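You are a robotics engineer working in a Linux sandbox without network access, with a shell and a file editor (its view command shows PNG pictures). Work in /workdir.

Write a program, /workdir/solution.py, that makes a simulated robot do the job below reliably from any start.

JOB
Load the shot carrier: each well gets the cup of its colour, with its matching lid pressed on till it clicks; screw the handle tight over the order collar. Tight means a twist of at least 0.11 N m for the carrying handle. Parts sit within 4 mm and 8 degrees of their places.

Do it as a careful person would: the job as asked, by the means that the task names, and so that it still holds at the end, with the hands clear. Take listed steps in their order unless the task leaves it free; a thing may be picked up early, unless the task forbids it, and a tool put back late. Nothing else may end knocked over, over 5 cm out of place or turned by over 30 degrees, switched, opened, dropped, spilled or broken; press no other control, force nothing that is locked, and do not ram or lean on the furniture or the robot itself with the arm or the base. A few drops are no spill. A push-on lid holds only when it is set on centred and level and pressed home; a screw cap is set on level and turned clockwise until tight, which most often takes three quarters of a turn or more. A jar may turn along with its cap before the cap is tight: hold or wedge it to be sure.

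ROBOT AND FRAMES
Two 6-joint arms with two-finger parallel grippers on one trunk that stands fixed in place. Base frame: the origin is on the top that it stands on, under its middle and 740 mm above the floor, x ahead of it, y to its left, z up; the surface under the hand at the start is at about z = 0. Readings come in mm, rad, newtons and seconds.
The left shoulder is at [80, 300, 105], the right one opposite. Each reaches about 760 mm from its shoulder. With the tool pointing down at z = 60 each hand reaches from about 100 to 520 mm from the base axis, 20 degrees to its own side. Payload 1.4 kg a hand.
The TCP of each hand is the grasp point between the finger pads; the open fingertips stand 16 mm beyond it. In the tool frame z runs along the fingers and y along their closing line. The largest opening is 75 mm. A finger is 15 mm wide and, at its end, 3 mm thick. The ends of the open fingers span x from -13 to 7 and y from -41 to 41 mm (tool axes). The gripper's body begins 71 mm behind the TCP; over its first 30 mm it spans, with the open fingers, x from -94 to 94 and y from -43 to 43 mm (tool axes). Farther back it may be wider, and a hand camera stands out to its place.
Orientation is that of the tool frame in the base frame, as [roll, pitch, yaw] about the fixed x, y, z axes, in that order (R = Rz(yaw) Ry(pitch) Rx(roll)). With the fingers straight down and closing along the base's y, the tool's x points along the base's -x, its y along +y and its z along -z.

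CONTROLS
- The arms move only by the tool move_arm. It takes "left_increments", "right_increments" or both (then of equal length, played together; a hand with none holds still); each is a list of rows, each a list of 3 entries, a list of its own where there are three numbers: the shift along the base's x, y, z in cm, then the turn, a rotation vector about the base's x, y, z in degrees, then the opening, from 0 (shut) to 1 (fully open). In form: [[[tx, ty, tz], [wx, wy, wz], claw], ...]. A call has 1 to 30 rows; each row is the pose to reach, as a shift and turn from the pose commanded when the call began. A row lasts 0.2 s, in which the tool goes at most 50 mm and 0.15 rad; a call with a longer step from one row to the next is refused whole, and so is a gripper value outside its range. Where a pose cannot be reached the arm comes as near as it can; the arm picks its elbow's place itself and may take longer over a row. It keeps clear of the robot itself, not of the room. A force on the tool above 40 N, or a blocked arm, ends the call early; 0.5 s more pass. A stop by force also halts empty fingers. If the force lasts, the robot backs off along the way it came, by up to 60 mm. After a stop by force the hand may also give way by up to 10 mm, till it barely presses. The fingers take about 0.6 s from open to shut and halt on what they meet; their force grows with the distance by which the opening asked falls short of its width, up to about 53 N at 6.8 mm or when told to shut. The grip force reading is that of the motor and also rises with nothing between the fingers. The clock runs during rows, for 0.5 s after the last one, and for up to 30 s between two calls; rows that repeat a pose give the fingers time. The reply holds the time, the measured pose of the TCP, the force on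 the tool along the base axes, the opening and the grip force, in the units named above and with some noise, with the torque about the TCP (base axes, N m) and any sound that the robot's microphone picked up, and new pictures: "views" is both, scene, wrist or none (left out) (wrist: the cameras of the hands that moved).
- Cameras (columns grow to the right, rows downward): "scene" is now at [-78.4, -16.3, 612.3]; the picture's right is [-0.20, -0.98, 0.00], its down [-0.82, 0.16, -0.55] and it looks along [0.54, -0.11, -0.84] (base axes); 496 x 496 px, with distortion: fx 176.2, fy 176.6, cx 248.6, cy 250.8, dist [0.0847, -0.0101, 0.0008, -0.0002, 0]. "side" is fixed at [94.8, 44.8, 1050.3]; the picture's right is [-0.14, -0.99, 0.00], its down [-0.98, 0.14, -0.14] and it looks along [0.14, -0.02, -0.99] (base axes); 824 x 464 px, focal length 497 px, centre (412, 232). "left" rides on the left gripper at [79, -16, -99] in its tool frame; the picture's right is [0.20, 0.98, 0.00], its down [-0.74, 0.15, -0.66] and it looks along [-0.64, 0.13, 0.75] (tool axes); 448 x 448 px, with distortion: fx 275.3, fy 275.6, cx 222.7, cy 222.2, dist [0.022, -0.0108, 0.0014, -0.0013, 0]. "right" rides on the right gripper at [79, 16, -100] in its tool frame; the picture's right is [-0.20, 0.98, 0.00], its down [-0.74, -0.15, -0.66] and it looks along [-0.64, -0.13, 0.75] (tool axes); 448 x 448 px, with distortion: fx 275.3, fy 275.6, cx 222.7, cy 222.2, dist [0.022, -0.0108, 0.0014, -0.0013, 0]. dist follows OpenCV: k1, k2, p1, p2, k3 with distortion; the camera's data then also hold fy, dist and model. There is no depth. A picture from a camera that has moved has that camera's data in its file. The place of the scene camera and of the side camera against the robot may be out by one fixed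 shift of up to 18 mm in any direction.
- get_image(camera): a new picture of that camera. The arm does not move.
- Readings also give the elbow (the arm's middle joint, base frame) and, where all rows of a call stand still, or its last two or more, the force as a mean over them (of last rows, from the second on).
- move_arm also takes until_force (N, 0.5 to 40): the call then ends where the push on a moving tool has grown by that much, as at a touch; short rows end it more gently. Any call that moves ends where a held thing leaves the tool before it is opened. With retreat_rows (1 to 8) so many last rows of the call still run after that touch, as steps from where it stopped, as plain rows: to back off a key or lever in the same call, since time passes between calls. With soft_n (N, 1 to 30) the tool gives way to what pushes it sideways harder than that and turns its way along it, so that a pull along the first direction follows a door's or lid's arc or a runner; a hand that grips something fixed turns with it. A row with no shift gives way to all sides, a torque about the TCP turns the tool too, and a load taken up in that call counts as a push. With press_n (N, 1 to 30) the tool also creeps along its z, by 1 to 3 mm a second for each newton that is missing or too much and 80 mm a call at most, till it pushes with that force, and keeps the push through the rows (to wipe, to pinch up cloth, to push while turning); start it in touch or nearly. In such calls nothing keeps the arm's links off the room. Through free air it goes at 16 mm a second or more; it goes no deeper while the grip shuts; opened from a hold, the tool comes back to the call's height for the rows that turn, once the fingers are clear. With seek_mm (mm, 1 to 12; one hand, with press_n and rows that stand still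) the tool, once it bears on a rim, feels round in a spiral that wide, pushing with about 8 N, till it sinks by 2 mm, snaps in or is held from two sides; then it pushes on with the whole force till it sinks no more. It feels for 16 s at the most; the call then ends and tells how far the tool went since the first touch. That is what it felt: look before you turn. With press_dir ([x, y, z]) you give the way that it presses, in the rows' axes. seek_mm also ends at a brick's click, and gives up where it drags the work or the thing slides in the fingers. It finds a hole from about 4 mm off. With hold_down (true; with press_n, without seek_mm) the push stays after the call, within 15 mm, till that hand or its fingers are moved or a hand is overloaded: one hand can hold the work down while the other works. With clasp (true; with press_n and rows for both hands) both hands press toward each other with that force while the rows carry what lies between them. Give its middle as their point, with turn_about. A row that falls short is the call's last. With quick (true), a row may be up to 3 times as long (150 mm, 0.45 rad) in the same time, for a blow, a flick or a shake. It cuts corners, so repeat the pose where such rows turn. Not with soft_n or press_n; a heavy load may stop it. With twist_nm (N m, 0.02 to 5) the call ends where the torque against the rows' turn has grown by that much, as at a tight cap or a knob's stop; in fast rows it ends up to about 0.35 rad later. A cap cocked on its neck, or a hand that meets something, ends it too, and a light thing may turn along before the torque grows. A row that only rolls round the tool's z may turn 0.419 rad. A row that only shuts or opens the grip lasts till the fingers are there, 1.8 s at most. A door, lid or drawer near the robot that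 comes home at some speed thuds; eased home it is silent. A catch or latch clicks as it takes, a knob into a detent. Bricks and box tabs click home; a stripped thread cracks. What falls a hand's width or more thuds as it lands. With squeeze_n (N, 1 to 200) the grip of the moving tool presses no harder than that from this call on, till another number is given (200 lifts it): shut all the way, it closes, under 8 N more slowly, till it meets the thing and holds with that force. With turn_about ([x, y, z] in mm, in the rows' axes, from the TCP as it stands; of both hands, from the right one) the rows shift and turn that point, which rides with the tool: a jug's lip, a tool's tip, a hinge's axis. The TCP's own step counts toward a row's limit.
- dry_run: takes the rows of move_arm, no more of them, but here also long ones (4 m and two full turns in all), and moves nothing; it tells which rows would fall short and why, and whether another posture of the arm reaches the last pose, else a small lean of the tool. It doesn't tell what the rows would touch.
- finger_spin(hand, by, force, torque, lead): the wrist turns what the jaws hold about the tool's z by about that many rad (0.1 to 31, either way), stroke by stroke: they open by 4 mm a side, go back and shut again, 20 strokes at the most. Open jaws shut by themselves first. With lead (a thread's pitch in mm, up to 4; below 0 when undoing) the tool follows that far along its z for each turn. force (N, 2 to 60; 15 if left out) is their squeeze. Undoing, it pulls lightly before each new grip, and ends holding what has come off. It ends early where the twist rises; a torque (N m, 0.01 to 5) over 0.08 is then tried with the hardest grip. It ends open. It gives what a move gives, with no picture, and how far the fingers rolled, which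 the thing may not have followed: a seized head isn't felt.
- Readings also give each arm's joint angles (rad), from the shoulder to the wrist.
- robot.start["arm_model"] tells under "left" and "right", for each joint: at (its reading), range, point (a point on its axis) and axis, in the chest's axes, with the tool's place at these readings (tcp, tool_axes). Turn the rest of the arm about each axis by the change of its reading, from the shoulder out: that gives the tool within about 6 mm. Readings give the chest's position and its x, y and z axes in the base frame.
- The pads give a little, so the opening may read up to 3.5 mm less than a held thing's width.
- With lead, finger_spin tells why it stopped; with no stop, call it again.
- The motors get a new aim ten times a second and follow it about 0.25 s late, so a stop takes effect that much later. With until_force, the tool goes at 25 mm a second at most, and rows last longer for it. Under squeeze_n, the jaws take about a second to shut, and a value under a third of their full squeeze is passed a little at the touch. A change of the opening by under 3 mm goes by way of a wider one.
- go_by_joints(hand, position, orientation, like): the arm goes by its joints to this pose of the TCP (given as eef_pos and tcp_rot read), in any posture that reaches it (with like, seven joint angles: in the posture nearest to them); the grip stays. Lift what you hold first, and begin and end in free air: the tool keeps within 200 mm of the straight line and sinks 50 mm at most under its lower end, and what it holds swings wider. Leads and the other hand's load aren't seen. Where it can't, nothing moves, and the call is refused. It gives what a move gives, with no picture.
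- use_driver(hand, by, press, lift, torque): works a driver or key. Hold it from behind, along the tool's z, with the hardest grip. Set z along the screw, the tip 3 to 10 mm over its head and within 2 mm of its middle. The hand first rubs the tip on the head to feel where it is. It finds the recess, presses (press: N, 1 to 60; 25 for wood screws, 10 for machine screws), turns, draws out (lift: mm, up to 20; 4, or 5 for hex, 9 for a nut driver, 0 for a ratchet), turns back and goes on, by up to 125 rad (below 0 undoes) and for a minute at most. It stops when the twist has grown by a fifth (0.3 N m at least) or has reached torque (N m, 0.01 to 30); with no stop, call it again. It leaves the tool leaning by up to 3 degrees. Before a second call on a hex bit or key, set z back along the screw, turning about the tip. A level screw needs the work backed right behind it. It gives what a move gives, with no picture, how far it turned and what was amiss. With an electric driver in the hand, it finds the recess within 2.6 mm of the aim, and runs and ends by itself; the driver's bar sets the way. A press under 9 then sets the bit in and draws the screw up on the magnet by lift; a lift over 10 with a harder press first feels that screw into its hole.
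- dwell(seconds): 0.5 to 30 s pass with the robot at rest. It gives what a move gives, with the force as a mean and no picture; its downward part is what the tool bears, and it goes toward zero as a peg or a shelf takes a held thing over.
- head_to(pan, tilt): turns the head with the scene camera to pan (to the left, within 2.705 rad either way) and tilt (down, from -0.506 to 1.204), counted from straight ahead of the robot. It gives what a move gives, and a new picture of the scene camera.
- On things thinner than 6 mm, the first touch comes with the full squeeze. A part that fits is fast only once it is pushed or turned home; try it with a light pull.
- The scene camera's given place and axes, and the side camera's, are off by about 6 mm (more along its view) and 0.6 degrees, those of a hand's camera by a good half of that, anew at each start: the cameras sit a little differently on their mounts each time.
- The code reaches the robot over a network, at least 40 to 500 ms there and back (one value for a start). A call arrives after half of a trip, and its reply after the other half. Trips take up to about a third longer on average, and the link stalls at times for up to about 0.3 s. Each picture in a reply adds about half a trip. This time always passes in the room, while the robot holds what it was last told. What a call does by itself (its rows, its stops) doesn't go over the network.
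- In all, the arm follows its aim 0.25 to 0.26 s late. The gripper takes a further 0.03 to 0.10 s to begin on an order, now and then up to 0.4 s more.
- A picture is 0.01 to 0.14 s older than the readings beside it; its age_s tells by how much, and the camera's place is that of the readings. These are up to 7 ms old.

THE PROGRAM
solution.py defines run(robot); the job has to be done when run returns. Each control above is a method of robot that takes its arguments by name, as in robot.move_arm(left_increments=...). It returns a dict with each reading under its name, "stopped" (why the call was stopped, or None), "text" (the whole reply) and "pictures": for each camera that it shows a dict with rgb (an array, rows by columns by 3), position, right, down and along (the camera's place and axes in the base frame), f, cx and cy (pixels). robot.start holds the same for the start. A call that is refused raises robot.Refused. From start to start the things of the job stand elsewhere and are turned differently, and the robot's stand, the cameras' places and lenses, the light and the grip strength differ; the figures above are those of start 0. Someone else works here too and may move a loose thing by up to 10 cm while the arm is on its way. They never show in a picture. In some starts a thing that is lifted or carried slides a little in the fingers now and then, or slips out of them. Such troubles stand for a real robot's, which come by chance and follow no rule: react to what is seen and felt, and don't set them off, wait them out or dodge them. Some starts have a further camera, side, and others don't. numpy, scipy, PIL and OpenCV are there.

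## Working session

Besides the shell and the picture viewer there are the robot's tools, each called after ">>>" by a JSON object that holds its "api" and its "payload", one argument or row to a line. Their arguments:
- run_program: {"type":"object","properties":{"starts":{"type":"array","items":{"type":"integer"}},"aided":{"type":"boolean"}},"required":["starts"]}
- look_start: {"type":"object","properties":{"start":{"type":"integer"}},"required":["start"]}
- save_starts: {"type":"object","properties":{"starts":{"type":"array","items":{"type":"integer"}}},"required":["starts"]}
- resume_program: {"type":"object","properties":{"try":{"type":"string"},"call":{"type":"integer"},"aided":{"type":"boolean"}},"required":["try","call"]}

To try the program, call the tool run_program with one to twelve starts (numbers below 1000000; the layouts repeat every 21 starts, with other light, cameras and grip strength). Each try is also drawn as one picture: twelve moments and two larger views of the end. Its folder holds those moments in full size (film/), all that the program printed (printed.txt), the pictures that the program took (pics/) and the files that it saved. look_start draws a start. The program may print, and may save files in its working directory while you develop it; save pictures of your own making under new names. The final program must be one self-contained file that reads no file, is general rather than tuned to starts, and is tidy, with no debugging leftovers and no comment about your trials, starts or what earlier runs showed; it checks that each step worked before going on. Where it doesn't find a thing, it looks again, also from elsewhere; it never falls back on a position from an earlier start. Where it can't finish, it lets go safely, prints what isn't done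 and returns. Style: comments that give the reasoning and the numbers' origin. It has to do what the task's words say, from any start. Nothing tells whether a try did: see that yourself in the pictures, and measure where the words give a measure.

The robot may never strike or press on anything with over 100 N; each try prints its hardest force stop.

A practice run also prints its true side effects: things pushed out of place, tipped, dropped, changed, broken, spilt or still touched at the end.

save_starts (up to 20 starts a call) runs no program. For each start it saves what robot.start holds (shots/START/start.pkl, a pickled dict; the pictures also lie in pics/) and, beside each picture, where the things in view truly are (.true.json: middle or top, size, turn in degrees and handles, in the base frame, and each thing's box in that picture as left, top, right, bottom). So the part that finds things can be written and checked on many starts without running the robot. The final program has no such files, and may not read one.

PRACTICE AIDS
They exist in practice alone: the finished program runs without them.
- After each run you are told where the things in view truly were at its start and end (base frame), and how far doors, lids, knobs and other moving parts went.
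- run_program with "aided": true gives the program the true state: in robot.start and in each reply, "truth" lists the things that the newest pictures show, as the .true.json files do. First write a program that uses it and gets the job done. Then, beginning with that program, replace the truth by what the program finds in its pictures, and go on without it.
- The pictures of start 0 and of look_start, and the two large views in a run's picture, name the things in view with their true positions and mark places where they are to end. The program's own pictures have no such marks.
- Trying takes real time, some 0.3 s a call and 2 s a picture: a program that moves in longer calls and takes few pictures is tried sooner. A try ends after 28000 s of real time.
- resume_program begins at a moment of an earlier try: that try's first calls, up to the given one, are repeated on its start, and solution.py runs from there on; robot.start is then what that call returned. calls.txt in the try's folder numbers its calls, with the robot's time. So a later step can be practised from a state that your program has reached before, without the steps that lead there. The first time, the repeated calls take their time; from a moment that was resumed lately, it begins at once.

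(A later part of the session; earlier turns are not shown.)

```bash
cd /workdir; cat src/e_arm.py src/i_hands.py
```

```text
# ---------------------------------------------------------------------------- an arm

WIDE = 75.0  # the largest opening
# Corners of a finger as (x, distance from its pad, z) in the tool frame, read off the hand pictures.
FINGER = np.array([[8, 0, 15], [8, 3.5, 15], [-6, 0, 16], [10, 0, -74], [10, 24, -66], [-85, 0, -66]])
FINGER_APEX = np.array([6.0, 1.6, 14.0])
# A shake of about twice the joints' dead band (4 to 7 mrad), mixed so that little of it reaches the tool.
SHAKE = 0.014 * np.array([0.5, 0.6, -1, 1.5, 1, 1])
STIFFNESS = 1000.0 * np.array([80, 80, 80, 10, 10, 10])  # N mm for each rad that a joint is held from its aim
# How far an arm may be from its readings: six joint offsets, the lean and the shift of its base, its
# reach, and the turn of the camera on its mount.
ERROR_SD = np.r_[[3 * DEG] * 6, [1 * DEG] * 2, 20, 20, 5, 5, [0.35 * DEG] * 3]


class Arm:
    """Moves one arm in the working frame, correcting for what it has learned of its own errors."""

    def __init__(self, robot, hand):
        self.robot, self.hand = robot, hand
        self.error = np.zeros(len(ERROR_SD))
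        self.clicks = 0
        self.take(robot.start)
        self.command = self.reading
        self.opening = WIDE
        self.parked = self.joints
        self.table = learn_table(robot.start["pictures"][hand])
        self.mount = self.reading.inverse() * View(robot.start["pictures"][hand], self.table).pose
        self.held = None  # the thing between the fingers
        self.grasp = self.grip = None  # its pose in the tool frame: when it was taken, and as last seen

    def take(self, reply):
        self.reply = reply
        self.reading = Pose(reply[self.hand + "_eef_pos"],
                            Rotation.from_euler("xyz", reply[self.hand + "_tcp_rot"]).as_matrix())
        self.width = reply[self.hand + "_grip_width"]
        self.clicks += any(sound in str(reply.get("heard")) for sound in ("snap", "click"))
        self.joints = inverse(self.hand, self.reading)  # finer than the joint readings
        if self.joints is None:
            self.joints = np.delete(reply[self.hand + "_joint angles"], 2)

    # What the readings mean

    def pose_at(self, joints, error=None):
        """Where the tool truly is when the joints read so."""
        error = self.error if error is None else error
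        pose = forward(self.hand, joints + error[:6])
        foot = arm_base(self.hand) * [1, 1, 0]
        reach = error[11] * heading(-SIDE[self.hand] * joints[0])
        return Pose(foot + error[8:11], rot_y(error[7]) @ rot_x(error[6])) * pose.shifted(reach - foot)

    def joints_for(self, pose):
        """The joint readings that put the tool at a pose; None beyond the arm's length."""
        foot = arm_base(self.hand) * [1, 1, 0]
        base = Pose(foot + self.error[8:11], rot_y(self.error[7]) @ rot_x(self.error[6]))
        local = base.inverse() * pose
        reach = self.error[11] * unit(local(-WRIST_TO_TCP) * [1, 1, 0])
        joints = inverse(self.hand, local.shifted(foot - reach))
        return None if joints is None else joints - self.error[:6]

    @property
    def pose(self):
        return self.pose_at(self.joints)

    @property
    def base(self):
        return arm_base(self.hand) + self.error[8:11]

    # Moving

    def send(self, path, **options):
        """One move_arm call through a list of joint readings."""
        goals = [forward(self.hand, joints) for joints in path]
        rows = [[((g.p - self.command.p) / 10).tolist(), (rotvec(g.R @ self.command.R.T) / DEG).tolist(),
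                 float(self.opening / WIDE)] for g in goals]
        self.take(self.robot.move_arm(**{self.hand + "_increments": rows}, **options))
        trouble = self.reply["stopped"] or next((why for key, why in self.reply.items() if "out of reach" in key), None)
        self.command = self.reading if trouble else goals[-1]
        if trouble:
            raise Failed(f"the {self.hand} arm did not get there: {trouble}")

    def follow(self, path, elbow_step=np.inf):
        """Go through any number of joint readings, with rows put in where a step is too long for one."""
        rows = [self.aimed_joints()]
        for joints in path:
            step = forward(self.hand, rows[-1]).inverse() * forward(self.hand, joints)
            count = max(norm(step.p) / 40, norm(rotvec(step.R)) / 0.12, abs(joints[2] - rows[-1][2]) / elbow_step)
            rows += list(np.linspace(rows[-1], joints, int(count) + 2)[1:])
        for part in np.array_split(rows[1:], (len(rows) + 28) // 30):
            self.send(part)

    def creep(self, poses):
        """Go through poses near full stretch.  There 5 mm take 0.1 rad of the elbow, which in one row makes the hand bob."""
        self.follow(map(self.reach, poses), elbow_step=0.02)

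    def reach(self, pose):
        joints = self.joints_for(pose)
        if joint_margin(joints) < 0:
            raise Failed(f"the {self.hand} arm does not reach {pose.p.round()}")
        return joints

    def aimed_joints(self):
        joints = inverse(self.hand, self.command)
        return self.joints if joints is None else joints

    def aim(self):
        """The pose that the motors are now heading for."""
        return self.pose_at(self.aimed_joints())

    def bearing_down(self, pose, force):
        """The aim that pushes the held thing straight down with a force, while its seat holds the tool at pose.

        Merely aiming lower would also push outward with half that force, which tips a cup out of its well.
        """
        joints = self.reach(pose)
        levers = [(self.pose_at(joints + e)(self.grip.p) - self.pose_at(joints - e)(self.grip.p))[2] / 2e-3
                  for e in 1e-3 * np.eye(6)]
        return self.pose_at(joints - force * np.array(levers) / STIFFNESS)

    def glide(self, goal, step=12.0, shake=0.0, calm=0, **options):
        """Go straight to goal, `step` mm a row, shaking on the way and then less and less for `calm` rows."""
        start = self.aim()
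        count = int(max(norm(goal.p - start.p) / step, norm(rotvec(goal.R @ start.R.T)) / 0.06)) + 1
        count = min(count, 30 - calm)
        path = [self.reach(start.toward(goal, (k + 1) / count)) for k in range(count)]
        sizes = [shake] * count + list(np.linspace(shake or 1, 0, calm))
        path += path[-1:] * calm
        self.send([q + SHAKE * size * (-1) ** k for k, (q, size) in enumerate(zip(path, sizes))], **options)

    def settle(self, goal):
        """Come to rest at goal, in free air, to about half a millimetre."""
        self.glide(goal, calm=12)
        log("   settle", self.hand, (self.reading.p - self.command.p).round(1), (1000 * (self.joints - self.aimed_joints())).round())  # DEV
        # Free of friction, what is left between command and reading is sag, and a little chance.
        self.command = self.command.toward(self.reading, 0.6 if norm(self.reading.p - self.command.p) < 2 else 1)

    def stay(self, rows=1, **options):
        row = [[0, 0, 0], [0, 0, 0], float(self.opening / WIDE)]
        self.take(self.robot.move_arm(**{self.hand + "_increments": [row] * rows}, **options))
        return self.reply

    def set_opening(self, opening, **options):
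        self.opening = min(opening, WIDE)
        self.stay(3, **options)

    def is_holding(self):
        """The pads give up to 3.5 mm, and a cup is 3 mm narrower below its rim."""
        return self.held is not None and -8 < self.width - 2 * self.held.radius < 3

    # Seeing

    def look(self, rows=1):
        """A picture by the hand's camera, placed in the working frame, with the gripper masked."""
        view = View(self.stay(rows, views="wrist")["pictures"][self.hand], self.table)
        view.joints = self.joints
        view.pose = self.mount
        for side in (-1, 1):
            view.hide((FINGER + [0, self.width / 2, 0]) * [1, side, 1])
        view.hide([[x, y, z] for x in (-90, 0) for y in (-110, 0, 110) for z in (-64, -90)])
        view.pose = self.pose * self.mount
        return view

    def locate_camera(self, views):
        """Find the camera's place on the gripper from where the open fingertips show in its pictures."""
        # The dark fingers stay while the background changes, so each pixel's second brightest value shows them alone.
        red = np.sort([view.rgb[..., 0] for view in views], axis=0)[-2]
        view = copy.copy(views[0])
        view.pose = self.mount
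        tips = np.array([(FINGER_APEX + [0, WIDE / 2, 0]) * [1, side, 1] for side in (-1, 1)])
        seen = []
        for left, top in view.project(tips).astype(int) - 35:  # 35 pixels are about 17 mm there
            patch = cv2.resize(red[top:top + 85, left:left + 70], None, fx=4, fy=4, interpolation=cv2.INTER_CUBIC)
            dark = patch < (np.percentile(patch[-20:], 5) + np.median(patch[:160])) / 2
            labels = cv2.connectedComponents(dark.astype(np.uint8))[1]
            rows, columns = np.nonzero(labels == np.bincount(np.r_[0, labels[-1][dark[-1]]]).argmax())
            apex = rows < rows.min() + 10
            seen.append([left + (columns[apex].mean() - 1.5) / 4, top + (rows[apex].mean() - 1.5) / 4])
        across = [np.eye(3) - np.outer(ray, ray) for ray in view.rays(seen)]
        place = np.linalg.solve(sum(across), across[0] @ tips[0] + across[1] @ tips[1])
        self.tip_miss = norm(across[0] @ (tips[0] - place))  # DEV
        if norm(place - self.mount.p) < 25 and norm(across[0] @ (tips[0] - place)) < 1:  # both rays meet their tips
            self.mount = Pose(place, self.mount.R)

    def calibrate(self, sightings):
        """Fit the arm's errors to (joint readings, a landmark's pose, its pose as seen from the camera)."""
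        def misses(x):
            error = x * ERROR_SD
            mount = Pose(R=rot(error[12:] - self.error[12:])) * self.mount
            rows = []
            for joints, landmark, seen in sightings:
                placed = self.pose_at(joints, error) * mount * seen
                rows.append(np.r_[(placed.p - landmark.p) / 0.6, rotvec(placed.R @ landmark.R.T) / (0.25 * DEG)])
            return np.array(rows)

        x = self.error / ERROR_SD
        for tolerance in (np.inf, 6, 3, 3):
            now = misses(x)
            weights = np.repeat(1 / (1 + (norm(now) / tolerance) ** 2 / 6), 6)
            slopes = np.array([(misses(x + 1e-3 * e) - now).ravel() / 1e-3 for e in np.eye(len(x))])
            x = x - np.linalg.solve(slopes * weights @ slopes.T + np.eye(len(x)), slopes * weights @ now.ravel() + x)
        self.left_over = norm(misses(x))  # DEV
        self.mount = Pose(R=rot((x * ERROR_SD - self.error)[12:])) * self.mount
        self.error = x * ERROR_SD


# ---------------------------------------------------------------------------- picking and placing

# How each kind is held: the height on its axis that comes to (x, z) of the tool frame, and the squeeze.
# A cup hangs by its rim with the fingertips still above the well's ring; the collar is taken by its upper half.
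Hold = namedtuple("Hold", "height x z squeeze")
HOLDS = {"cup": Hold(51, -6, -8, 18), "lid": Hold(6, -0.5, 10, 30), "collar": Hold(14, -1, 8, 25),
         "handle": Hold(96, -3, 2, 50)}
Stance = namedtuple("Stance", "cost yaw opening")
Plan = namedtuple("Plan", "cost arm tilt take put")
OVER_CUPS = CUP_HEIGHT + 10  # fingertips at this height pass over all that stands on the table but the handle
OVER_LOAD = DECK + LID_SEAT + LID_HEIGHT + 10  # and a part's foot at this one, over all on the carrier
SKIM = 12.0  # a held thing aimed this high clears the table although the arm may sag by a centimetre


def hold_pose(thing, foot, yaw, tilt):
    """The tool's pose that holds a thing standing at foot, with the fingertips at least 1.5 mm above that."""
    hold, axes = HOLDS[thing.kind], tool_axes(yaw, tilt)
    pose = Pose(foot + hold.height * UP - axes @ [hold.x, 0, hold.z], axes)
    return pose.raised(max(0, foot[2] + 1.5 - tip_height(pose)))


def tip_height(pose):
    return pose(FINGER[:3])[:, 2].min()


def hover_height(thing, pose):
    """How far above a holding pose the hand stops to look."""
    return max(OVER_CUPS, thing.place[2] + thing.height + 10) - tip_height(pose)


def least_share(thing):
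    """How much of its outline a thing shows at least; the handle's chrome shaft mirrors the table behind it."""
    return 0.3 if thing.kind == "handle" else 0.45


def longest_run(stances):
    """The most stances that follow each other without a gap in yaw."""
    gaps = np.nonzero(np.diff([s.yaw for s in stances]) > 11 * DEG)[0] + 1
    return max((stances[a:b] for a, b in zip([0, *gaps], [*gaps, len(stances)])), key=len)


class Hands(Survey):
    """Takes things and sets them down."""

    target = None  # the thing that a hand last went for

    def stances(self, arm, thing, foot, tilt, openings, lift, widest=120, least_margin=0.03):
        """Each way to hold a thing at foot, and `lift` above it, turned up to `widest` degrees from the arm."""
        gap = self.obstacles(arm, [thing], later=True)
        found = []
        for turn in range(-widest, widest + 1, 10):
            yaw = self.bearing(arm, foot) + turn * DEG
            pose = hold_pose(thing, foot, yaw, tilt)
            joints = arm.joints_for(pose)
            margin = min(joint_margin(joints), joint_margin(arm.joints_for(pose.raised(lift))))
            if margin < least_margin:
                continue
            clear_when_shut = gap(arm_balls(arm, joints, 2 * thing.radius + 5))
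            for opening in openings:
                clear = min(gap(arm_balls(arm, joints, opening)), clear_when_shut)
                if clear > 1:
                    cost = (turn / 45) ** 2 + 60 / min(clear, 20) + 0.3 / min(margin, 0.15)
                    found.append(Stance(cost + 0.3 * (openings[0] - opening), yaw, opening))
        return found

    def choose(self, thing, goal, screwing=False):
        """The best arm and stances to take a thing and to set its foot down at goal, or None."""
        openings = [min(WIDE, 2 * thing.radius + spare) for spare in (24, 11)]
        plans = []
        # Next to an arm's own foot the fingers have to point backward, which will do for a place on the table.
        for arm, tilt in itertools.product(self.arms.values(), np.arange(0 if goal[2] else -40, 56, 5) * DEG):
            hover = hover_height(thing, hold_pose(thing, thing.place, 0, tilt))
            take = min(self.stances(arm, thing, thing.place, tilt, openings, hover), default=None)
            if take is None:
                continue
            take = take._replace(cost=take.cost + 20 * len(self.crowding(thing)))
            if screwing:  # from the anticlockwise end of as long a stroke as there is room for
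                run = longest_run(self.stances(arm, thing, goal, tilt, openings[:1], OVER_LOAD - goal[2], 60, 0.07))
                put = run[-1]._replace(cost=100 / len(run)) if len(run) > 3 else None
            else:
                lift = OVER_LOAD - goal[2] if goal[2] else hover
                put = min(self.stances(arm, thing, goal, tilt, [2 * thing.radius + 5], lift), default=None)
            if put:  # at about 15 degrees the camera sees the held thing and its place best
                plans.append(Plan(take.cost + put.cost + (tilt / DEG - 15) ** 2 / 80, arm, tilt, take, put))
        return min(plans, key=lambda plan: plan.cost, default=None)

    def locate(self, view, thing, span):
        """Update a thing's place from a view, which must show it within about `span` of where it was."""
        def fit_from(start):
            return fit_outline(view, thing.solids, guess, (span, span, 3), 0, start=start)

        guess = Pose(thing.place)
        places = thing.place * [1, 1, 0] + grid(*[np.arange(-span, span + 1, 3)] * 2, [0])
        fit = best_fit(map(fit_from, (guess, Pose(best_place([view], part_probes(thing), places, (3, 3, 0))[0]))))
        # A cup's rim has two edges, and a fit may lock onto the wrong one: try nearer, farther, higher and lower.
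        sight = unit(fit.pose(thing.height * UP) - view.pose.p)
        fit = best_fit([fit] + [fit_from(fit.pose.shifted(far * sight + up * UP)) for far, up in grid([-5, 5], [-1.5, 1.5])])
        log("locate", thing.name, fit.share, fit.count, (fit.pose.p - thing.place).round(1), fit.pose.p.round(1), true_miss(self, thing.name, fit.pose.p))  # DEV
        keep("locate", view=view, solids=thing.solids, pose=fit.pose, name=thing.name, guess=guess, span=span)  # DEV
        if fit.share < least_share(thing) or fit.count < 25:
            raise Failed(f"the {thing.name} is not where it was")
        thing.place = fit.pose.p
        return fit.share  # DEV

    def grasp(self, thing, plan, wary=True):
        """Go down round a thing in three stages, looking after each, and shut the fingers on it."""
        def goal():
            return hold_pose(thing, thing.place, plan.take.yaw, plan.tilt)

        arm, self.target = plan.arm, thing
        self.park(self.other(arm))
        self.travel(arm, goal().raised(hover_height(thing, goal())))
        view = self.hand_view(arm)
        self.locate(view, thing, 15)
        for stray in self.strays(view, thing) if wary else ():
            log("stray", stray.name)  # DEV
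            self.seek(stray)
            raise Failed(f"the {stray.name} was in the way")
        arm.opening = plan.take.opening
        for height in (thing.place[2] + thing.height + 4 - tip_height(goal()), 0):
            arm.settle(goal().raised(height))
            self.locate(arm.look(), thing, 3)
        log("grasp miss", (goal().p - arm.pose.p).round(2))  # DEV
        if norm(goal().p - arm.pose.p) > 1.5:
            arm.settle(goal())
        self.shut(arm, thing, plan.take.yaw)

    def shut(self, arm, thing, yaw):
        arm.grasp = arm.grip = arm.pose.inverse() * Pose(thing.place, rot_z(yaw))
        arm.grasp.p[1] = 0  # the fingers draw it to their middle
        arm.set_opening(0, squeeze_n=HOLDS[thing.kind].squeeze)
        arm.held, thing.seat = thing, None
        log("gripped", arm.width, arm.reply[arm.hand + "_grip_force"])  # DEV
        if not arm.is_holding():
            raise Failed(f"the fingers shut to {arm.width:.0f} mm on the {thing.name}")

    def crowding(self, thing):
        """The taller neighbours that a thing could catch on as it is lifted."""
        return [t for t in self.loose_things()
                if t.height > thing.height and norm((t.place - thing.place)[:2]) < t.berth + thing.radius + 5]

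    def pick(self, thing, plan, wary=True):
        arm = plan.arm
        away = unit(sum(((thing.place - t.place) * [1, 1, 0] for t in self.crowding(thing)), np.zeros(3)))
        self.grasp(thing, plan, wary)
        arm.glide(arm.aim().shifted((hover_height(thing, arm.pose) - 3) * UP + 12 * away), step=8)
        self.measure_grip(arm, arm.look())

    def measure_grip(self, arm, view):
        """See how the held thing sits between the fingers, and mask it in the view."""
        def fit_from(start, slide_sd, swing_sd):
            return fit_outline(held, thing.solids, Pose(), (2, 0.5, slide_sd), np.array([1, swing_sd, 1]) * DEG,
                               pivot=pivot.p, start=start)

        thing, held = arm.held, view.unmasked()
        if not arm.is_holding():
            raise Failed(f"the {thing.name} slipped out of the fingers")
        for other in self.things.values():
            if other.kind == "cup" and thing.kind == "lid" and other.colour == thing.colour:  # their edges look alike
                hide_solids(held, [Solid("plain", other.radius, 0, other.height)], Pose(other.place))
            elif other.seat is not None and (other.place - arm.pose.p)[:2] @ unit((view.pose.p - arm.pose.p)[:2]) > 25:
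                hide_solids(held, other.solids, Pose(other.place))
        held.pose, pivot = arm.grasp.inverse() * arm.mount, Pose(HOLDS[thing.kind].height * UP)
        fit = fit_from(arm.grasp.inverse() * arm.grip, 2, 0.3 if thing.kind == "lid" else 3)
        # It may also have slid down, or swung between the pads.
        slid = best_fit(fit_from(pivot * Pose(-down * UP, rot_y(swing * DEG)) * pivot.inverse(), 12, 5)
                        for down, swing in grid([0, 6, 12, 19], [-8, 0, 8])) if fit.share < 0.72 else fit
        grip = arm.grasp * fit.pose
        if slid.merit > max(fit.merit + 0.1, least_share(thing) + 0.25) and slid.count > 1.15 * fit.count:
            log("slid", fit.share, slid.share)  # DEV
            fit, grip = slid, arm.grasp * slid.pose
            arm.grasp = grip
        log("grip", thing.name, arm.width, fit.share, fit.count, (grip.p - arm.grip.p).round(1), (rotvec(grip.R @ arm.grip.R.T) / DEG).round(1), true_miss(self, thing.name, arm.pose(grip.p)))  # DEV
        held.pose = arm.mount  # DEV
        keep("grip", view=held, solids=thing.solids, pose=grip, name=thing.name, guess=arm.grip)  # DEV
        arm.last_share = fit.share  # DEV
        if fit.share > least_share(thing) + 0.05:
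            arm.grip = grip
            if fit.pose.p[2] < -13:
                raise Failed(f"the {thing.name} has slid to the fingertips")
        hide_solids(view, thing.solids, arm.pose * arm.grip)

    def lower(self, arm, goal, height):
        """Shake the held thing down toward `height` above goal; returns how high it stays."""
        arm.glide(goal.raised(height), step=1.5, shake=0.7, calm=5)
        log("lowered to", height, (rot_z(-yaw_and_tilt(goal.R)[0]) @ (arm.pose(arm.grip.p) - goal(arm.grip.p))).round(1), arm.reply[arm.hand + "_force"], true_miss(self, arm.held.name, goal(arm.grip.p)))  # DEV
        return arm.pose.p[2] - goal.p[2]

    def let_go(self, arm):
        """Open just enough to clear the thing, and rise until the fingertips are above it."""
        thing = arm.held
        thing.place = arm.pose(arm.grip.p)
        arm.set_opening(2 * thing.radius + 6)
        arm.held = None
        arm.glide(arm.aim().raised(thing.place[2] + thing.height + 12 - tip_height(arm.pose)), step=3, shake=0.5)
        log("let go", thing.name, true_miss(self, thing.name, thing.place))  # DEV

    def free_spots(self, thing):
        """Places with room for the fingers, nearest first; between the arms and the things there is surely table."""
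        known = [arm_base(hand) for hand in SIDE] + [self.carrier.p] + [t.place for t in self.things.values()]
        table = cv2.convexHull(np.float32(known)[:, :2].copy())
        spots = np.array([s for s in grid(np.arange(150, 600, 30), np.arange(-420, 421, 30), [0])
                          if cv2.pointPolygonTest(table, tuple(s[:2]), False) > 0])
        room = [norm((spots - t.place)[:, :2]) - t.radius for t in self.things.values() if t is not thing]
        room += [norm(spots - self.carrier.p) - 79, -self.leaflet.inverse()(spots)[:, 0]]
        spots = spots[np.min(room, axis=0) > thing.radius + 25]
        return spots[np.argsort(norm(spots - thing.place))]

    def set_down(self, arm, spot, yaw):
        goal = Pose(spot, rot_z(yaw)) * arm.grip.inverse()
        self.travel(arm, goal.raised(25))
        self.ground(arm, goal)

    def ground(self, arm, goal):
        """Lower the held thing until the table holds it up, at about goal, and let go."""
        thing = arm.held
        arm.settle(goal.raised(SKIM))
        for depth in (4, 9, 14):
            if self.lower(arm, goal, -depth) > 2.5 - depth:
                break
        self.let_go(arm)
        thing.place[2] = 0

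    def rearrange(self, moved, tightest, wanted, limit):
        """Set a thing down elsewhere, so that the plan which `wanted` makes costs less than limit.

        False if no place will do, or if taking the thing would cost more than `tightest`.
        """
        home, choices = moved.place, []
        spots = self.free_spots(moved)
        for spot in spots[::len(spots) // 14 + 1]:
            first = self.choose(moved, spot)
            moved.place = spot
            second = first and first.take.cost < tightest and wanted()
            moved.place = home
            if second and second.cost < limit:
                choices.append((first.cost / 2 + second.cost + norm(spot - home) / 200, first, spot))
        if choices:
            _, plan, spot = min(choices, key=lambda choice: choice[0])
            log("relay", moved.name, spot, plan.arm.hand, plan.tilt / DEG)  # DEV
            self.pick(moved, plan)
            self.set_down(plan.arm, spot, plan.put.yaw)
            self.rise(plan.arm)
        return bool(choices)

    def free_hand(self, arm):
        """After a mishap: put back on the table what the hand still holds, and lift it clear."""
        thing = arm.held
        if thing:  # a move ends where the thing leaves the fingers
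            thing.place = arm.pose(arm.grip.p) * [1, 1, 0]
        if arm.is_holding() and thing.turned:
            self.let_go(arm)
        elif arm.is_holding():
            tilt = yaw_and_tilt(arm.grip.R.T)[1]
            choices = [(stance.cost + norm(spot - thing.place) / 50, stance.yaw, tuple(spot))
                       for spot in self.free_spots(thing)[:40]
                       for stance in self.stances(arm, thing, spot, tilt, [2 * thing.radius + 6], 45, 60)]
            if not choices:
                raise Failed(f"there is no room to put the {thing.name} down")
            _, yaw, spot = min(choices)
            self.set_down(arm, spot, yaw)
        arm.held = None
        self.rise(arm)

    def withdraw(self, arm):
        try:
            self.free_hand(arm)
            self.park(arm)
        except (Failed, self.robot.Refused) as error:
            print(f"The {arm.hand} hand is not clear: {error}.")
```

```bash
cd /workdir; cat src/i_reach.py src/j_job.py src/z_run.py
```

```text
# ---------------------------------------------------------------------------- things at the edge of reach

# The joint margin with the elbow 10 degrees from straight.  Nearer to it, friction reads as a large force.
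STRETCHED = 0.01


class Reaching(Hands):
    """Brings nearer what is too far away to be taken from above."""

    def distance(self, thing):
        return min(norm((thing.place - arm.base)[:2]) for arm in self.arms.values())

    def pinch_pose(self, arm, thing):
        """The pose that gets the fingertips farthest round the top of a thing, and how far short of its middle they end."""
        gap, yaw = self.obstacles(arm, [thing], later=True), self.bearing(arm, thing.place)
        spare = [0, 0, 3 - thing.place[2], 0]  # the camera's ball is a little larger than the camera
        for short, tilt in grid(np.arange(-5, 45, 2), np.arange(35, 75) * DEG):  # leaning till the camera nears the table
            axes = tool_axes(yaw, tilt)
            pose = Pose(thing.place + 0.85 * (thing.height - 3) * UP - short * heading(yaw) - axes @ FINGER[0], axes)
            joints = arm.joints_for(pose)
            if joint_margin(joints) > 2 * STRETCHED and gap(arm_balls(arm, joints, WIDE) + spare) > 0:
                log("pinch", short, tilt / DEG, joints)  # DEV
                return pose, short
        raise Failed(f"no arm reaches the {thing.name}")

    def stretch(self, arm, goal):
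        arm.creep([arm.aim().toward(goal, share) for share in np.linspace(0.1, 1, 10)])
        arm.settle(goal)

    def pinch_and_draw(self, arm, thing, pose):
        """Pinch a thing with the arm stretched out, and carry it up to 13 cm back, just off the table."""
        yaw = yaw_and_tilt(pose.R)[0]
        self.stretch(arm, pose.shifted(8 * UP - 35 * heading(yaw)))
        self.locate(arm.look(), thing, 6)
        pose, short = self.pinch_pose(arm, thing)
        if short > thing.radius / 2:
            return
        self.stretch(arm, pose)
        keep("pinch", view=arm.look(), solids=thing.solids, pose=Pose(thing.place), name=thing.name)  # DEV
        log("pinch miss", (pose.p - arm.pose.p).round(1), arm.reply[arm.hand + "_force"])  # DEV
        self.shut(arm, thing, yaw)
        gap, lifted = self.obstacles(arm), Pose([*pose.p[:2], arm.pose.p[2] + SKIM], pose.R)
        way = list(itertools.takewhile(lambda p: gap(arm_balls(arm, arm.reach(p), WIDE, (thing, arm.grip))) > 0,
                                       [lifted.shifted(-back * heading(yaw)) for back in range(2, 133, 10)]))
        if not way:
            raise Failed(f"there is no room to draw the {thing.name} nearer")
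        arm.glide(way[0], step=2, shake=0.5)
        arm.creep(way)
        self.ground(arm, way[-1].raised(-SKIM))

    def sliding_way(self, arm, thing):
        """The poses that lead down beside a thing, those that slide it and lead up again, and where it then stands."""
        def behind(place):
            for hook in np.arange(20, -13, -1) * DEG:
                axes = tool_axes(self.bearing(arm, place) + side * hook, 78 * DEG) @ rot_z(side * 90 * DEG)
                pose = Pose(place + 26 * UP - axes @ [5 + thing.radius, 0, 6], axes)  # so low that a cup cannot tip
                if joint_margin(arm.joints_for(pose)) > STRETCHED:
                    return pose
            return None

        def way_down(pose):
            """From a level hand in free air to just beside the thing."""
            yaw = self.bearing(arm, pose.p)
            beside = pose.shifted(rot_z(yaw) @ [-3, -18 * side, 0])
            above = beside.shifted(140 * UP - 90 * heading(yaw))
            level = Pose(above.p, tool_axes(yaw, 62 * DEG))
            return [a.toward(b, share) for a, b in ((level, above), (above, beside)) for share in np.linspace(0, 1, 14)]

        def has_room(place):
            """For the hand now, and for the fingers that will pinch the thing there."""
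            pose = behind(place)
            return (pose and all(gap(arm_balls(arm, arm.reach(p), 0)) > 0 for p in way_down(pose) + [pose])
                    and all(norm(t.place - place) >= min(t.radius + thing.radius + 35, norm(t.place - thing.place))
                            for t in self.things.values()))

        side, gap, places = -SIDE[arm.hand], self.obstacles(arm, [thing]), [thing.place]
        while len(places) <= 22 and has_room(places[-1]):
            places.append(places[-1] + 4 * behind(places[-1]).R[:, 0])
        if len(places) < 6:
            raise Failed(f"no hand can get beside the {thing.name} to slide it nearer")
        pushes = [behind(place) for place in places[:-1]]
        down = way_down(pushes[0])
        onward = [down[-1].toward(pushes[0], share) for share in (0.25, 0.5, 0.75)] + pushes
        return down, onward + way_down(pushes[-1])[::-1], places[-2]

    def slide_aside(self, arm, thing):
        """Slide a thing up to 8 cm toward the other arm and a little inward, with the edge of the shut fingers.

        Rolled onto its side, the hand has its camera out of the table's way and reaches 3 cm farther.
        """
        down, _, _ = self.sliding_way(arm, thing)
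        self.travel(arm, down[0])
        arm.set_opening(0)
        arm.creep(down[:-1])
        try:
            arm.settle(down[-2])
            self.locate(arm.look(), thing, 6)
            down, onward, end = self.sliding_way(arm, thing)
        except Failed:
            arm.creep(down[-2::-1])
            raise
        self.stretch(arm, down[-1])
        log("beside", (down[-1].p - arm.pose.p).round(1), arm.reply[arm.hand + "_force"], end)  # DEV
        arm.creep(onward)
        thing.place = end
        log("slid aside", len(onward) - 31, true_miss(self, thing.name, end))  # DEV

    def can_fetch(self, arm, thing):
        try:
            return self.pinch_pose(arm, thing)[1] < thing.radius / 3 or bool(self.sliding_way(arm, thing))
        except Failed:
            return False

    def bring_nearer(self, thing):
        arm = min(self.arms.values(), key=lambda a: (not self.can_fetch(a, thing), norm(thing.place - a.base)))
        self.target = thing
        self.park(self.other(arm))
        view = self.look_at(arm, thing.place)
        if view is None:
            raise Failed(f"no arm gets near the {thing.name}")
        self.locate(view, thing, 15)
        pose, _ = self.pinch_pose(arm, thing)
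        closer = Pose(pose.p + 55 * UP - 70 * heading(self.bearing(arm, pose.p)), pose.R @ rot_y(10 * DEG))
        self.travel(arm, closer)
        arm.settle(closer)
        self.locate(arm.look(), thing, 6)
        pose, short = self.pinch_pose(arm, thing)
        if short < thing.radius / 3:  # farther off, a round thing would be squeezed out forward
            self.pinch_and_draw(arm, thing, pose)
        else:
            self.slide_aside(arm, thing)
        thing.place[2] = 0
        self.rise(arm)


# ---------------------------------------------------------------------------- the job

PITCH, THREAD = 1.25, 4.0  # M8; the handle first rests on the thread this far above the collar
# How far above its seat each kind meets its counterpart, and how well it has to be centred there.
ENTRY = {"collar": (STUD_TOP - DECK, 0.6), "cup": (WELL_TOP - DECK, 1.0), "lid": (CUP_HEIGHT - LID_SEAT, 0.7),
         "handle": (STUD_TOP - DECK - COLLAR_HEIGHT - THREAD, 0.6)}


class Job(Reaching):
    def measure_carrier(self, view):
        """The carrier's pose in a view, if it shows well enough; the room's map follows it."""
        solids = self.loaded_solids()
        fit = fit_outline(view, solids, self.carrier, (4, 4, 2), np.array([0.4, 0.4, 3]) * DEG)
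        if fit.share < 0.6:
            tops = {t.colour: t.seat[2] + t.solids[0].top for kind in ("cup", "lid")
                    for t in self.things.values() if t.kind == kind and t.seat is not None}
            rough = find_carrier(view, self.wells, self.carrier.p, tops)[0]
            moved = fit_outline(view, solids, rough, (10, 10, 2), np.array([0.4, 0.4, 8]) * DEG, (9, 6, 4, 2.5, 2))
            log("carrier search", fit.share, moved.share)  # DEV
            fit = moved if moved.share > fit.share + 0.1 else fit
        log("carrier", fit.share, fit.count, (fit.pose.p - self.carrier.p).round(1), (rotvec(fit.pose.R @ self.carrier.R.T) / DEG).round(1))  # DEV
        keep("carrier", view=view, solids=solids, pose=fit.pose, name="carrier")  # DEV
        if fit.share < 0.45 or fit.count < 40:
            return None
        self.carrier = Pose(fit.pose.p * [1, 1, 0], turn_between(fit.pose.R[:, 2], UP) @ fit.pose.R)
        for thing in self.things.values():
            if thing.seat is not None:
                thing.place = self.carrier(thing.seat)
        return fit.pose

    def shows_seated(self, view, thing):
        """Whether a view shows the thing in its seat, to within the 4 mm that the job allows."""
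        seat, others = thing.seat, [s._replace(stuff="plain") for s in self.loaded_solids(thing)]
        carrier = self.measure_carrier(view) or self.carrier
        fit = fit_outline(view, moved_solids(thing.solids, seat) + others, carrier, 1, 0, (4, 2.5, 2))
        # One picture hardly tells the distance, so only the miss across the line of sight counts.
        miss = norm(np.cross(fit.pose.p - carrier.p, unit(carrier(seat + thing.height * UP) - view.pose.p)))
        log("seated?", thing.name, fit.share, fit.count, miss, true_miss(self, thing.name, carrier(seat)))  # DEV
        keep("seated", view=view, solids=moved_solids(thing.solids, seat) + others, pose=fit.pose, name=thing.name)  # DEV
        return fit.share > 0.45 and miss < 4

    def line_up(self, arm, seat, yaw):
        """Bring the held thing upright to just above a seat; returns the tool's pose that seats it."""
        entry, tolerance = ENTRY[arm.held.kind]
        goal = Pose(self.carrier(seat), rot_z(yaw)) * arm.grip.inverse()
        for _ in range(6):
            far = norm((goal.p - arm.pose.p)[:2]) > 12
            if far:
                self.travel(arm, goal.raised(OVER_LOAD - seat[2] - 3))
            else:
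                arm.settle(goal.raised(entry + 5))
            view = arm.look()
            self.measure_grip(arm, view)
            carrier = self.measure_carrier(view)
            if carrier is None:
                raise Failed("the carrier is not where it was")
            goal = Pose(carrier(seat), rot_z(yaw)) * arm.grip.inverse()
            miss = goal(arm.grip.p) - arm.pose(arm.grip.p)
            log("line up", miss.round(1))  # DEV
            if not far and norm(miss[:2]) < tolerance:
                break
        return goal

    def insert(self, arm, seat, yaw):
        """Lower the held thing into a seat.  Where it stays on a rim or sinks past the seat, it is lifted and aimed anew."""
        entry = ENTRY[arm.held.kind][0]
        beyond = 7 if arm.held.kind == "handle" else 3  # nothing but the thread would hold the handle up
        for nudge in (0, 0, 1.5, -1.5):  # along the line of sight, where the camera is least sure
            goal = self.line_up(arm, seat, yaw).shifted(nudge * heading(yaw))
            entered = entry < 12 or self.lower(arm, goal, entry - 9) < entry - 4
            if entered and -5.5 < self.lower(arm, goal, -beyond) < 4.5:
                return goal
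            arm.glide(goal.raised(entry + 5), step=3, shake=0.7)
        raise Failed(f"the {arm.held.name} does not go into its seat")

    def press(self, arm, goal, clicks):
        """Push the held lid down harder and harder until it clicks, which takes about 12 N."""
        for force in np.arange(4, 27, 2.5):
            skid = norm((arm.pose(arm.grip.p) - goal(arm.grip.p))[:2])
            if arm.clicks > clicks or skid > 5:
                break
            arm.glide(arm.bearing_down(goal, force), step=2, shake=0.7, calm=5)
            log("pressed", force, (rot_z(-yaw_and_tilt(goal.R)[0]) @ (arm.pose(arm.grip.p) - goal(arm.grip.p))).round(1), arm.reply[arm.hand + "_force"], true_miss(self, arm.held.name, goal(arm.grip.p)))  # DEV
        arm.glide(goal, step=6, calm=5)
        if arm.clicks == clicks:
            raise Failed(f"the {arm.held.name} did not click")

    def screw(self, arm, seat):
        """Turn the held handle clockwise about the stud, stroke by stroke, until it is tight.

        The loaded carrier turns along on the table from about 0.15 N m, too near the 0.11 that is asked for.
        So the hand presses it down with 6 N, under which it holds to 0.4 N m.
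        """
        def pose(yaw, push=0):
            proud = max(0, THREAD - handle.turned / TURN * PITCH)
            return arm.bearing_down(Pose(self.carrier(seat) + proud * UP, rot_z(yaw)) * arm.grip.inverse(), push)

        def carrier_turn():
            view, before = arm.look(rows=3), self.carrier
            hide_solids(view, handle.solids, arm.pose * arm.grip)
            self.measure_carrier(view)
            return rotvec(before.R @ self.carrier.R.T)[2]

        handle, twists, dragged, resisted = arm.held, arm.held.twists, 0.0, False
        yaw, tilt = yaw_and_tilt(arm.aim().R)
        run = longest_run(self.stances(arm, handle, self.carrier(seat), tilt, [50], 6, 70, 0.07))
        if len(run) < 3:
            raise Failed("there is no room to turn the handle")
        while handle.turned < 2 * THREAD / PITCH * TURN:
            carrier_turn()
            while yaw > run[0].yaw + 3 * DEG:
                ending = resisted or handle.turned > (THREAD / PITCH - 0.35) * TURN
                step = min(yaw - run[0].yaw, (7 if ending else 24) * DEG)
                push = 6 if ending else min(6, 2 + handle.turned)  # lightly while the thread catches
                arm.send([arm.reach(pose(y, push)) for y in np.linspace(yaw, yaw - step, int(step / (5 * DEG)) + 2)])
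                yaw -= step
                handle.turned += step
                dragged = 0.6 * dragged + carrier_turn()  # fading, so that slow wobble does not add up
                twists.append(arm.reply[arm.hand + "_wrist_torque"][2])
                log("screw", round(handle.turned / DEG), "T", twists[-1], "drag", dragged / DEG, "lag", wrap(yaw_and_tilt(arm.pose.R)[0] - yaw) / DEG, arm.reply[arm.hand + "_force"], true_screw())  # DEV
                # Turning freely, the reading scatters by 0.06 N m about its median.
                if (twists[-1] - np.median(twists)) / 0.26 + dragged / (14 * DEG) > 1:
                    if ending:
                        arm.glide(pose(yaw_and_tilt(arm.pose.R)[0]), step=4)
                        return
                    resisted, dragged = True, 0.0
            arm.glide(pose(yaw), step=4)
            arm.set_opening(50)
            arm.follow([arm.reach(pose(y)) for y in np.linspace(yaw, run[-1].yaw, 22)])
            yaw = run[-1].yaw
            arm.settle(pose(yaw))
            arm.set_opening(0)
            if not arm.is_holding():
                raise Failed("the handle did not stay on the stud")
        raise Failed("the handle does not get tight")

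    def plan_for(self, thing, goal):
        """A plan to take a thing to goal, after bringing it nearer or clearing its neighbours away if need be."""
        def wanted():
            return self.choose(thing, goal, screwing=thing.kind == "handle")

        plan = wanted()
        for _ in range(3):
            if plan is None and self.distance(thing) > 610:
                self.bring_nearer(thing)
                plan = wanted()
        # A hand that leans much sees its place badly; a stance that costs 20 leaves the fingers some 4 mm of room.
        cramped = plan is None or plan.take.cost > 20
        if (cramped or plan.tilt > 32 * DEG) and not thing.turned:
            parts = sorted(filter(self.belongs, self.loose_things()), key=lambda t: norm(t.place - thing.place))
            if any(self.rearrange(t, tightest, wanted, plan.cost - 3 if plan else np.inf)
                   for tightest in ((20,) if plan else (20, 50)) for t in parts[:4 if cramped else 1]):
                plan = wanted()
        if plan is None:
            raise Failed(f"no arm can take the {thing.name} to the carrier")
        log("plan", thing.name, plan.cost, plan.arm.hand, plan.tilt / DEG, plan.take.yaw / DEG, plan.take.opening, plan.put.yaw / DEG)  # DEV
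        return plan

    def mount(self, thing, seat, wary):
        """Take a thing to its seat, fasten it, let go and check that it is there."""
        rest = seat + THREAD * UP * (thing.kind == "handle")
        plan = self.plan_for(thing, self.carrier(rest))
        arm = plan.arm
        if thing.turned:  # already on the thread, so it must not be lifted
            self.grasp(thing, plan._replace(take=plan.put), wary=False)
        else:
            self.pick(thing, plan, wary)
            clicks = arm.clicks
            goal = self.insert(arm, rest, plan.put.yaw)
            if thing.kind == "lid":
                self.press(arm, goal, clicks)
        if thing.kind == "handle":
            keep("screw", job=self, seat=seat, hand=arm.hand)  # DEV
            self.screw(arm, seat)
        thing.seat, thing.fastened = seat, True
        self.let_go(arm)
        arm.opening = WIDE
        if not self.shows_seated(arm.look(rows=2), thing):
            raise Failed(f"the {thing.name} does not show in its seat")

    def recover(self, thing, seat):
        """After a mishap: free the hands and find out whether the thing is in its seat or where else it is."""
        for arm in self.arms.values():
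            self.free_hand(arm)
        if self.target is not thing and self.target in self.loose_things():
            self.seek(self.target)
        if norm((thing.place - self.carrier.p)[:2]) < 90:
            thing.seat = seat
            if any(self.shows_seated(view, thing) for view in self.close_views(self.carrier.p, STUD_TOP)):
                return
        thing.seat = None
        self.seek(thing)
        thing.turned, thing.fastened = 0.0, False

    def seats(self):
        """Each part's seat in the leaflet's order; of one kind the near ones go first, which clears the way to the far ones."""
        seats = {"collar": DECK * UP}
        for kind, height in (("cup", 0), ("lid", LID_SEAT)):
            parts = sorted((self.things[f"{colour} {kind}"] for colour in self.wells), key=self.distance)
            seats.update({t.name: self.wells[t.colour] + height * UP for t in parts})
        return {**seats, "handle": (DECK + COLLAR_HEIGHT) * UP}

    def load(self, thing, seat):
        keep("load", job=self, name=thing.name, seat=seat)  # DEV
        for attempt in range(7):
            try:
                if attempt:
                    self.recover(thing, seat)
                if thing.seat is None or (thing.kind in ("lid", "handle") and not thing.fastened):
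                    self.mount(thing, seat, wary=attempt < 3)
                return
            except (Failed, self.robot.Refused) as error:
                log("FAILED", error)  # DEV
                trouble = error
        raise Failed(trouble)


def run(robot):
    robot = Rec(robot)  # DEV
    job, loaded = Job(robot), []
    try:
        job.look_round()
        for name, seat in job.seats().items():
            job.load(job.things[name], seat)
            loaded.append(name)
        print("The carrier is loaded and its handle is tight.")
        log("DONE")  # DEV
    except (Failed, robot.Refused) as error:
        parts = ["collar", *(f"{colour} {kind}" for kind in ("cup", "lid") for colour in job.wells or ["any"]), "handle"]
        print(f"Stopped: {error}.  Not loaded: {', '.join(name for name in parts if name not in loaded)}.")
        log("STOPPED", error)  # DEV
    finally:
        for arm in job.arms.values():
            job.withdraw(arm)
```

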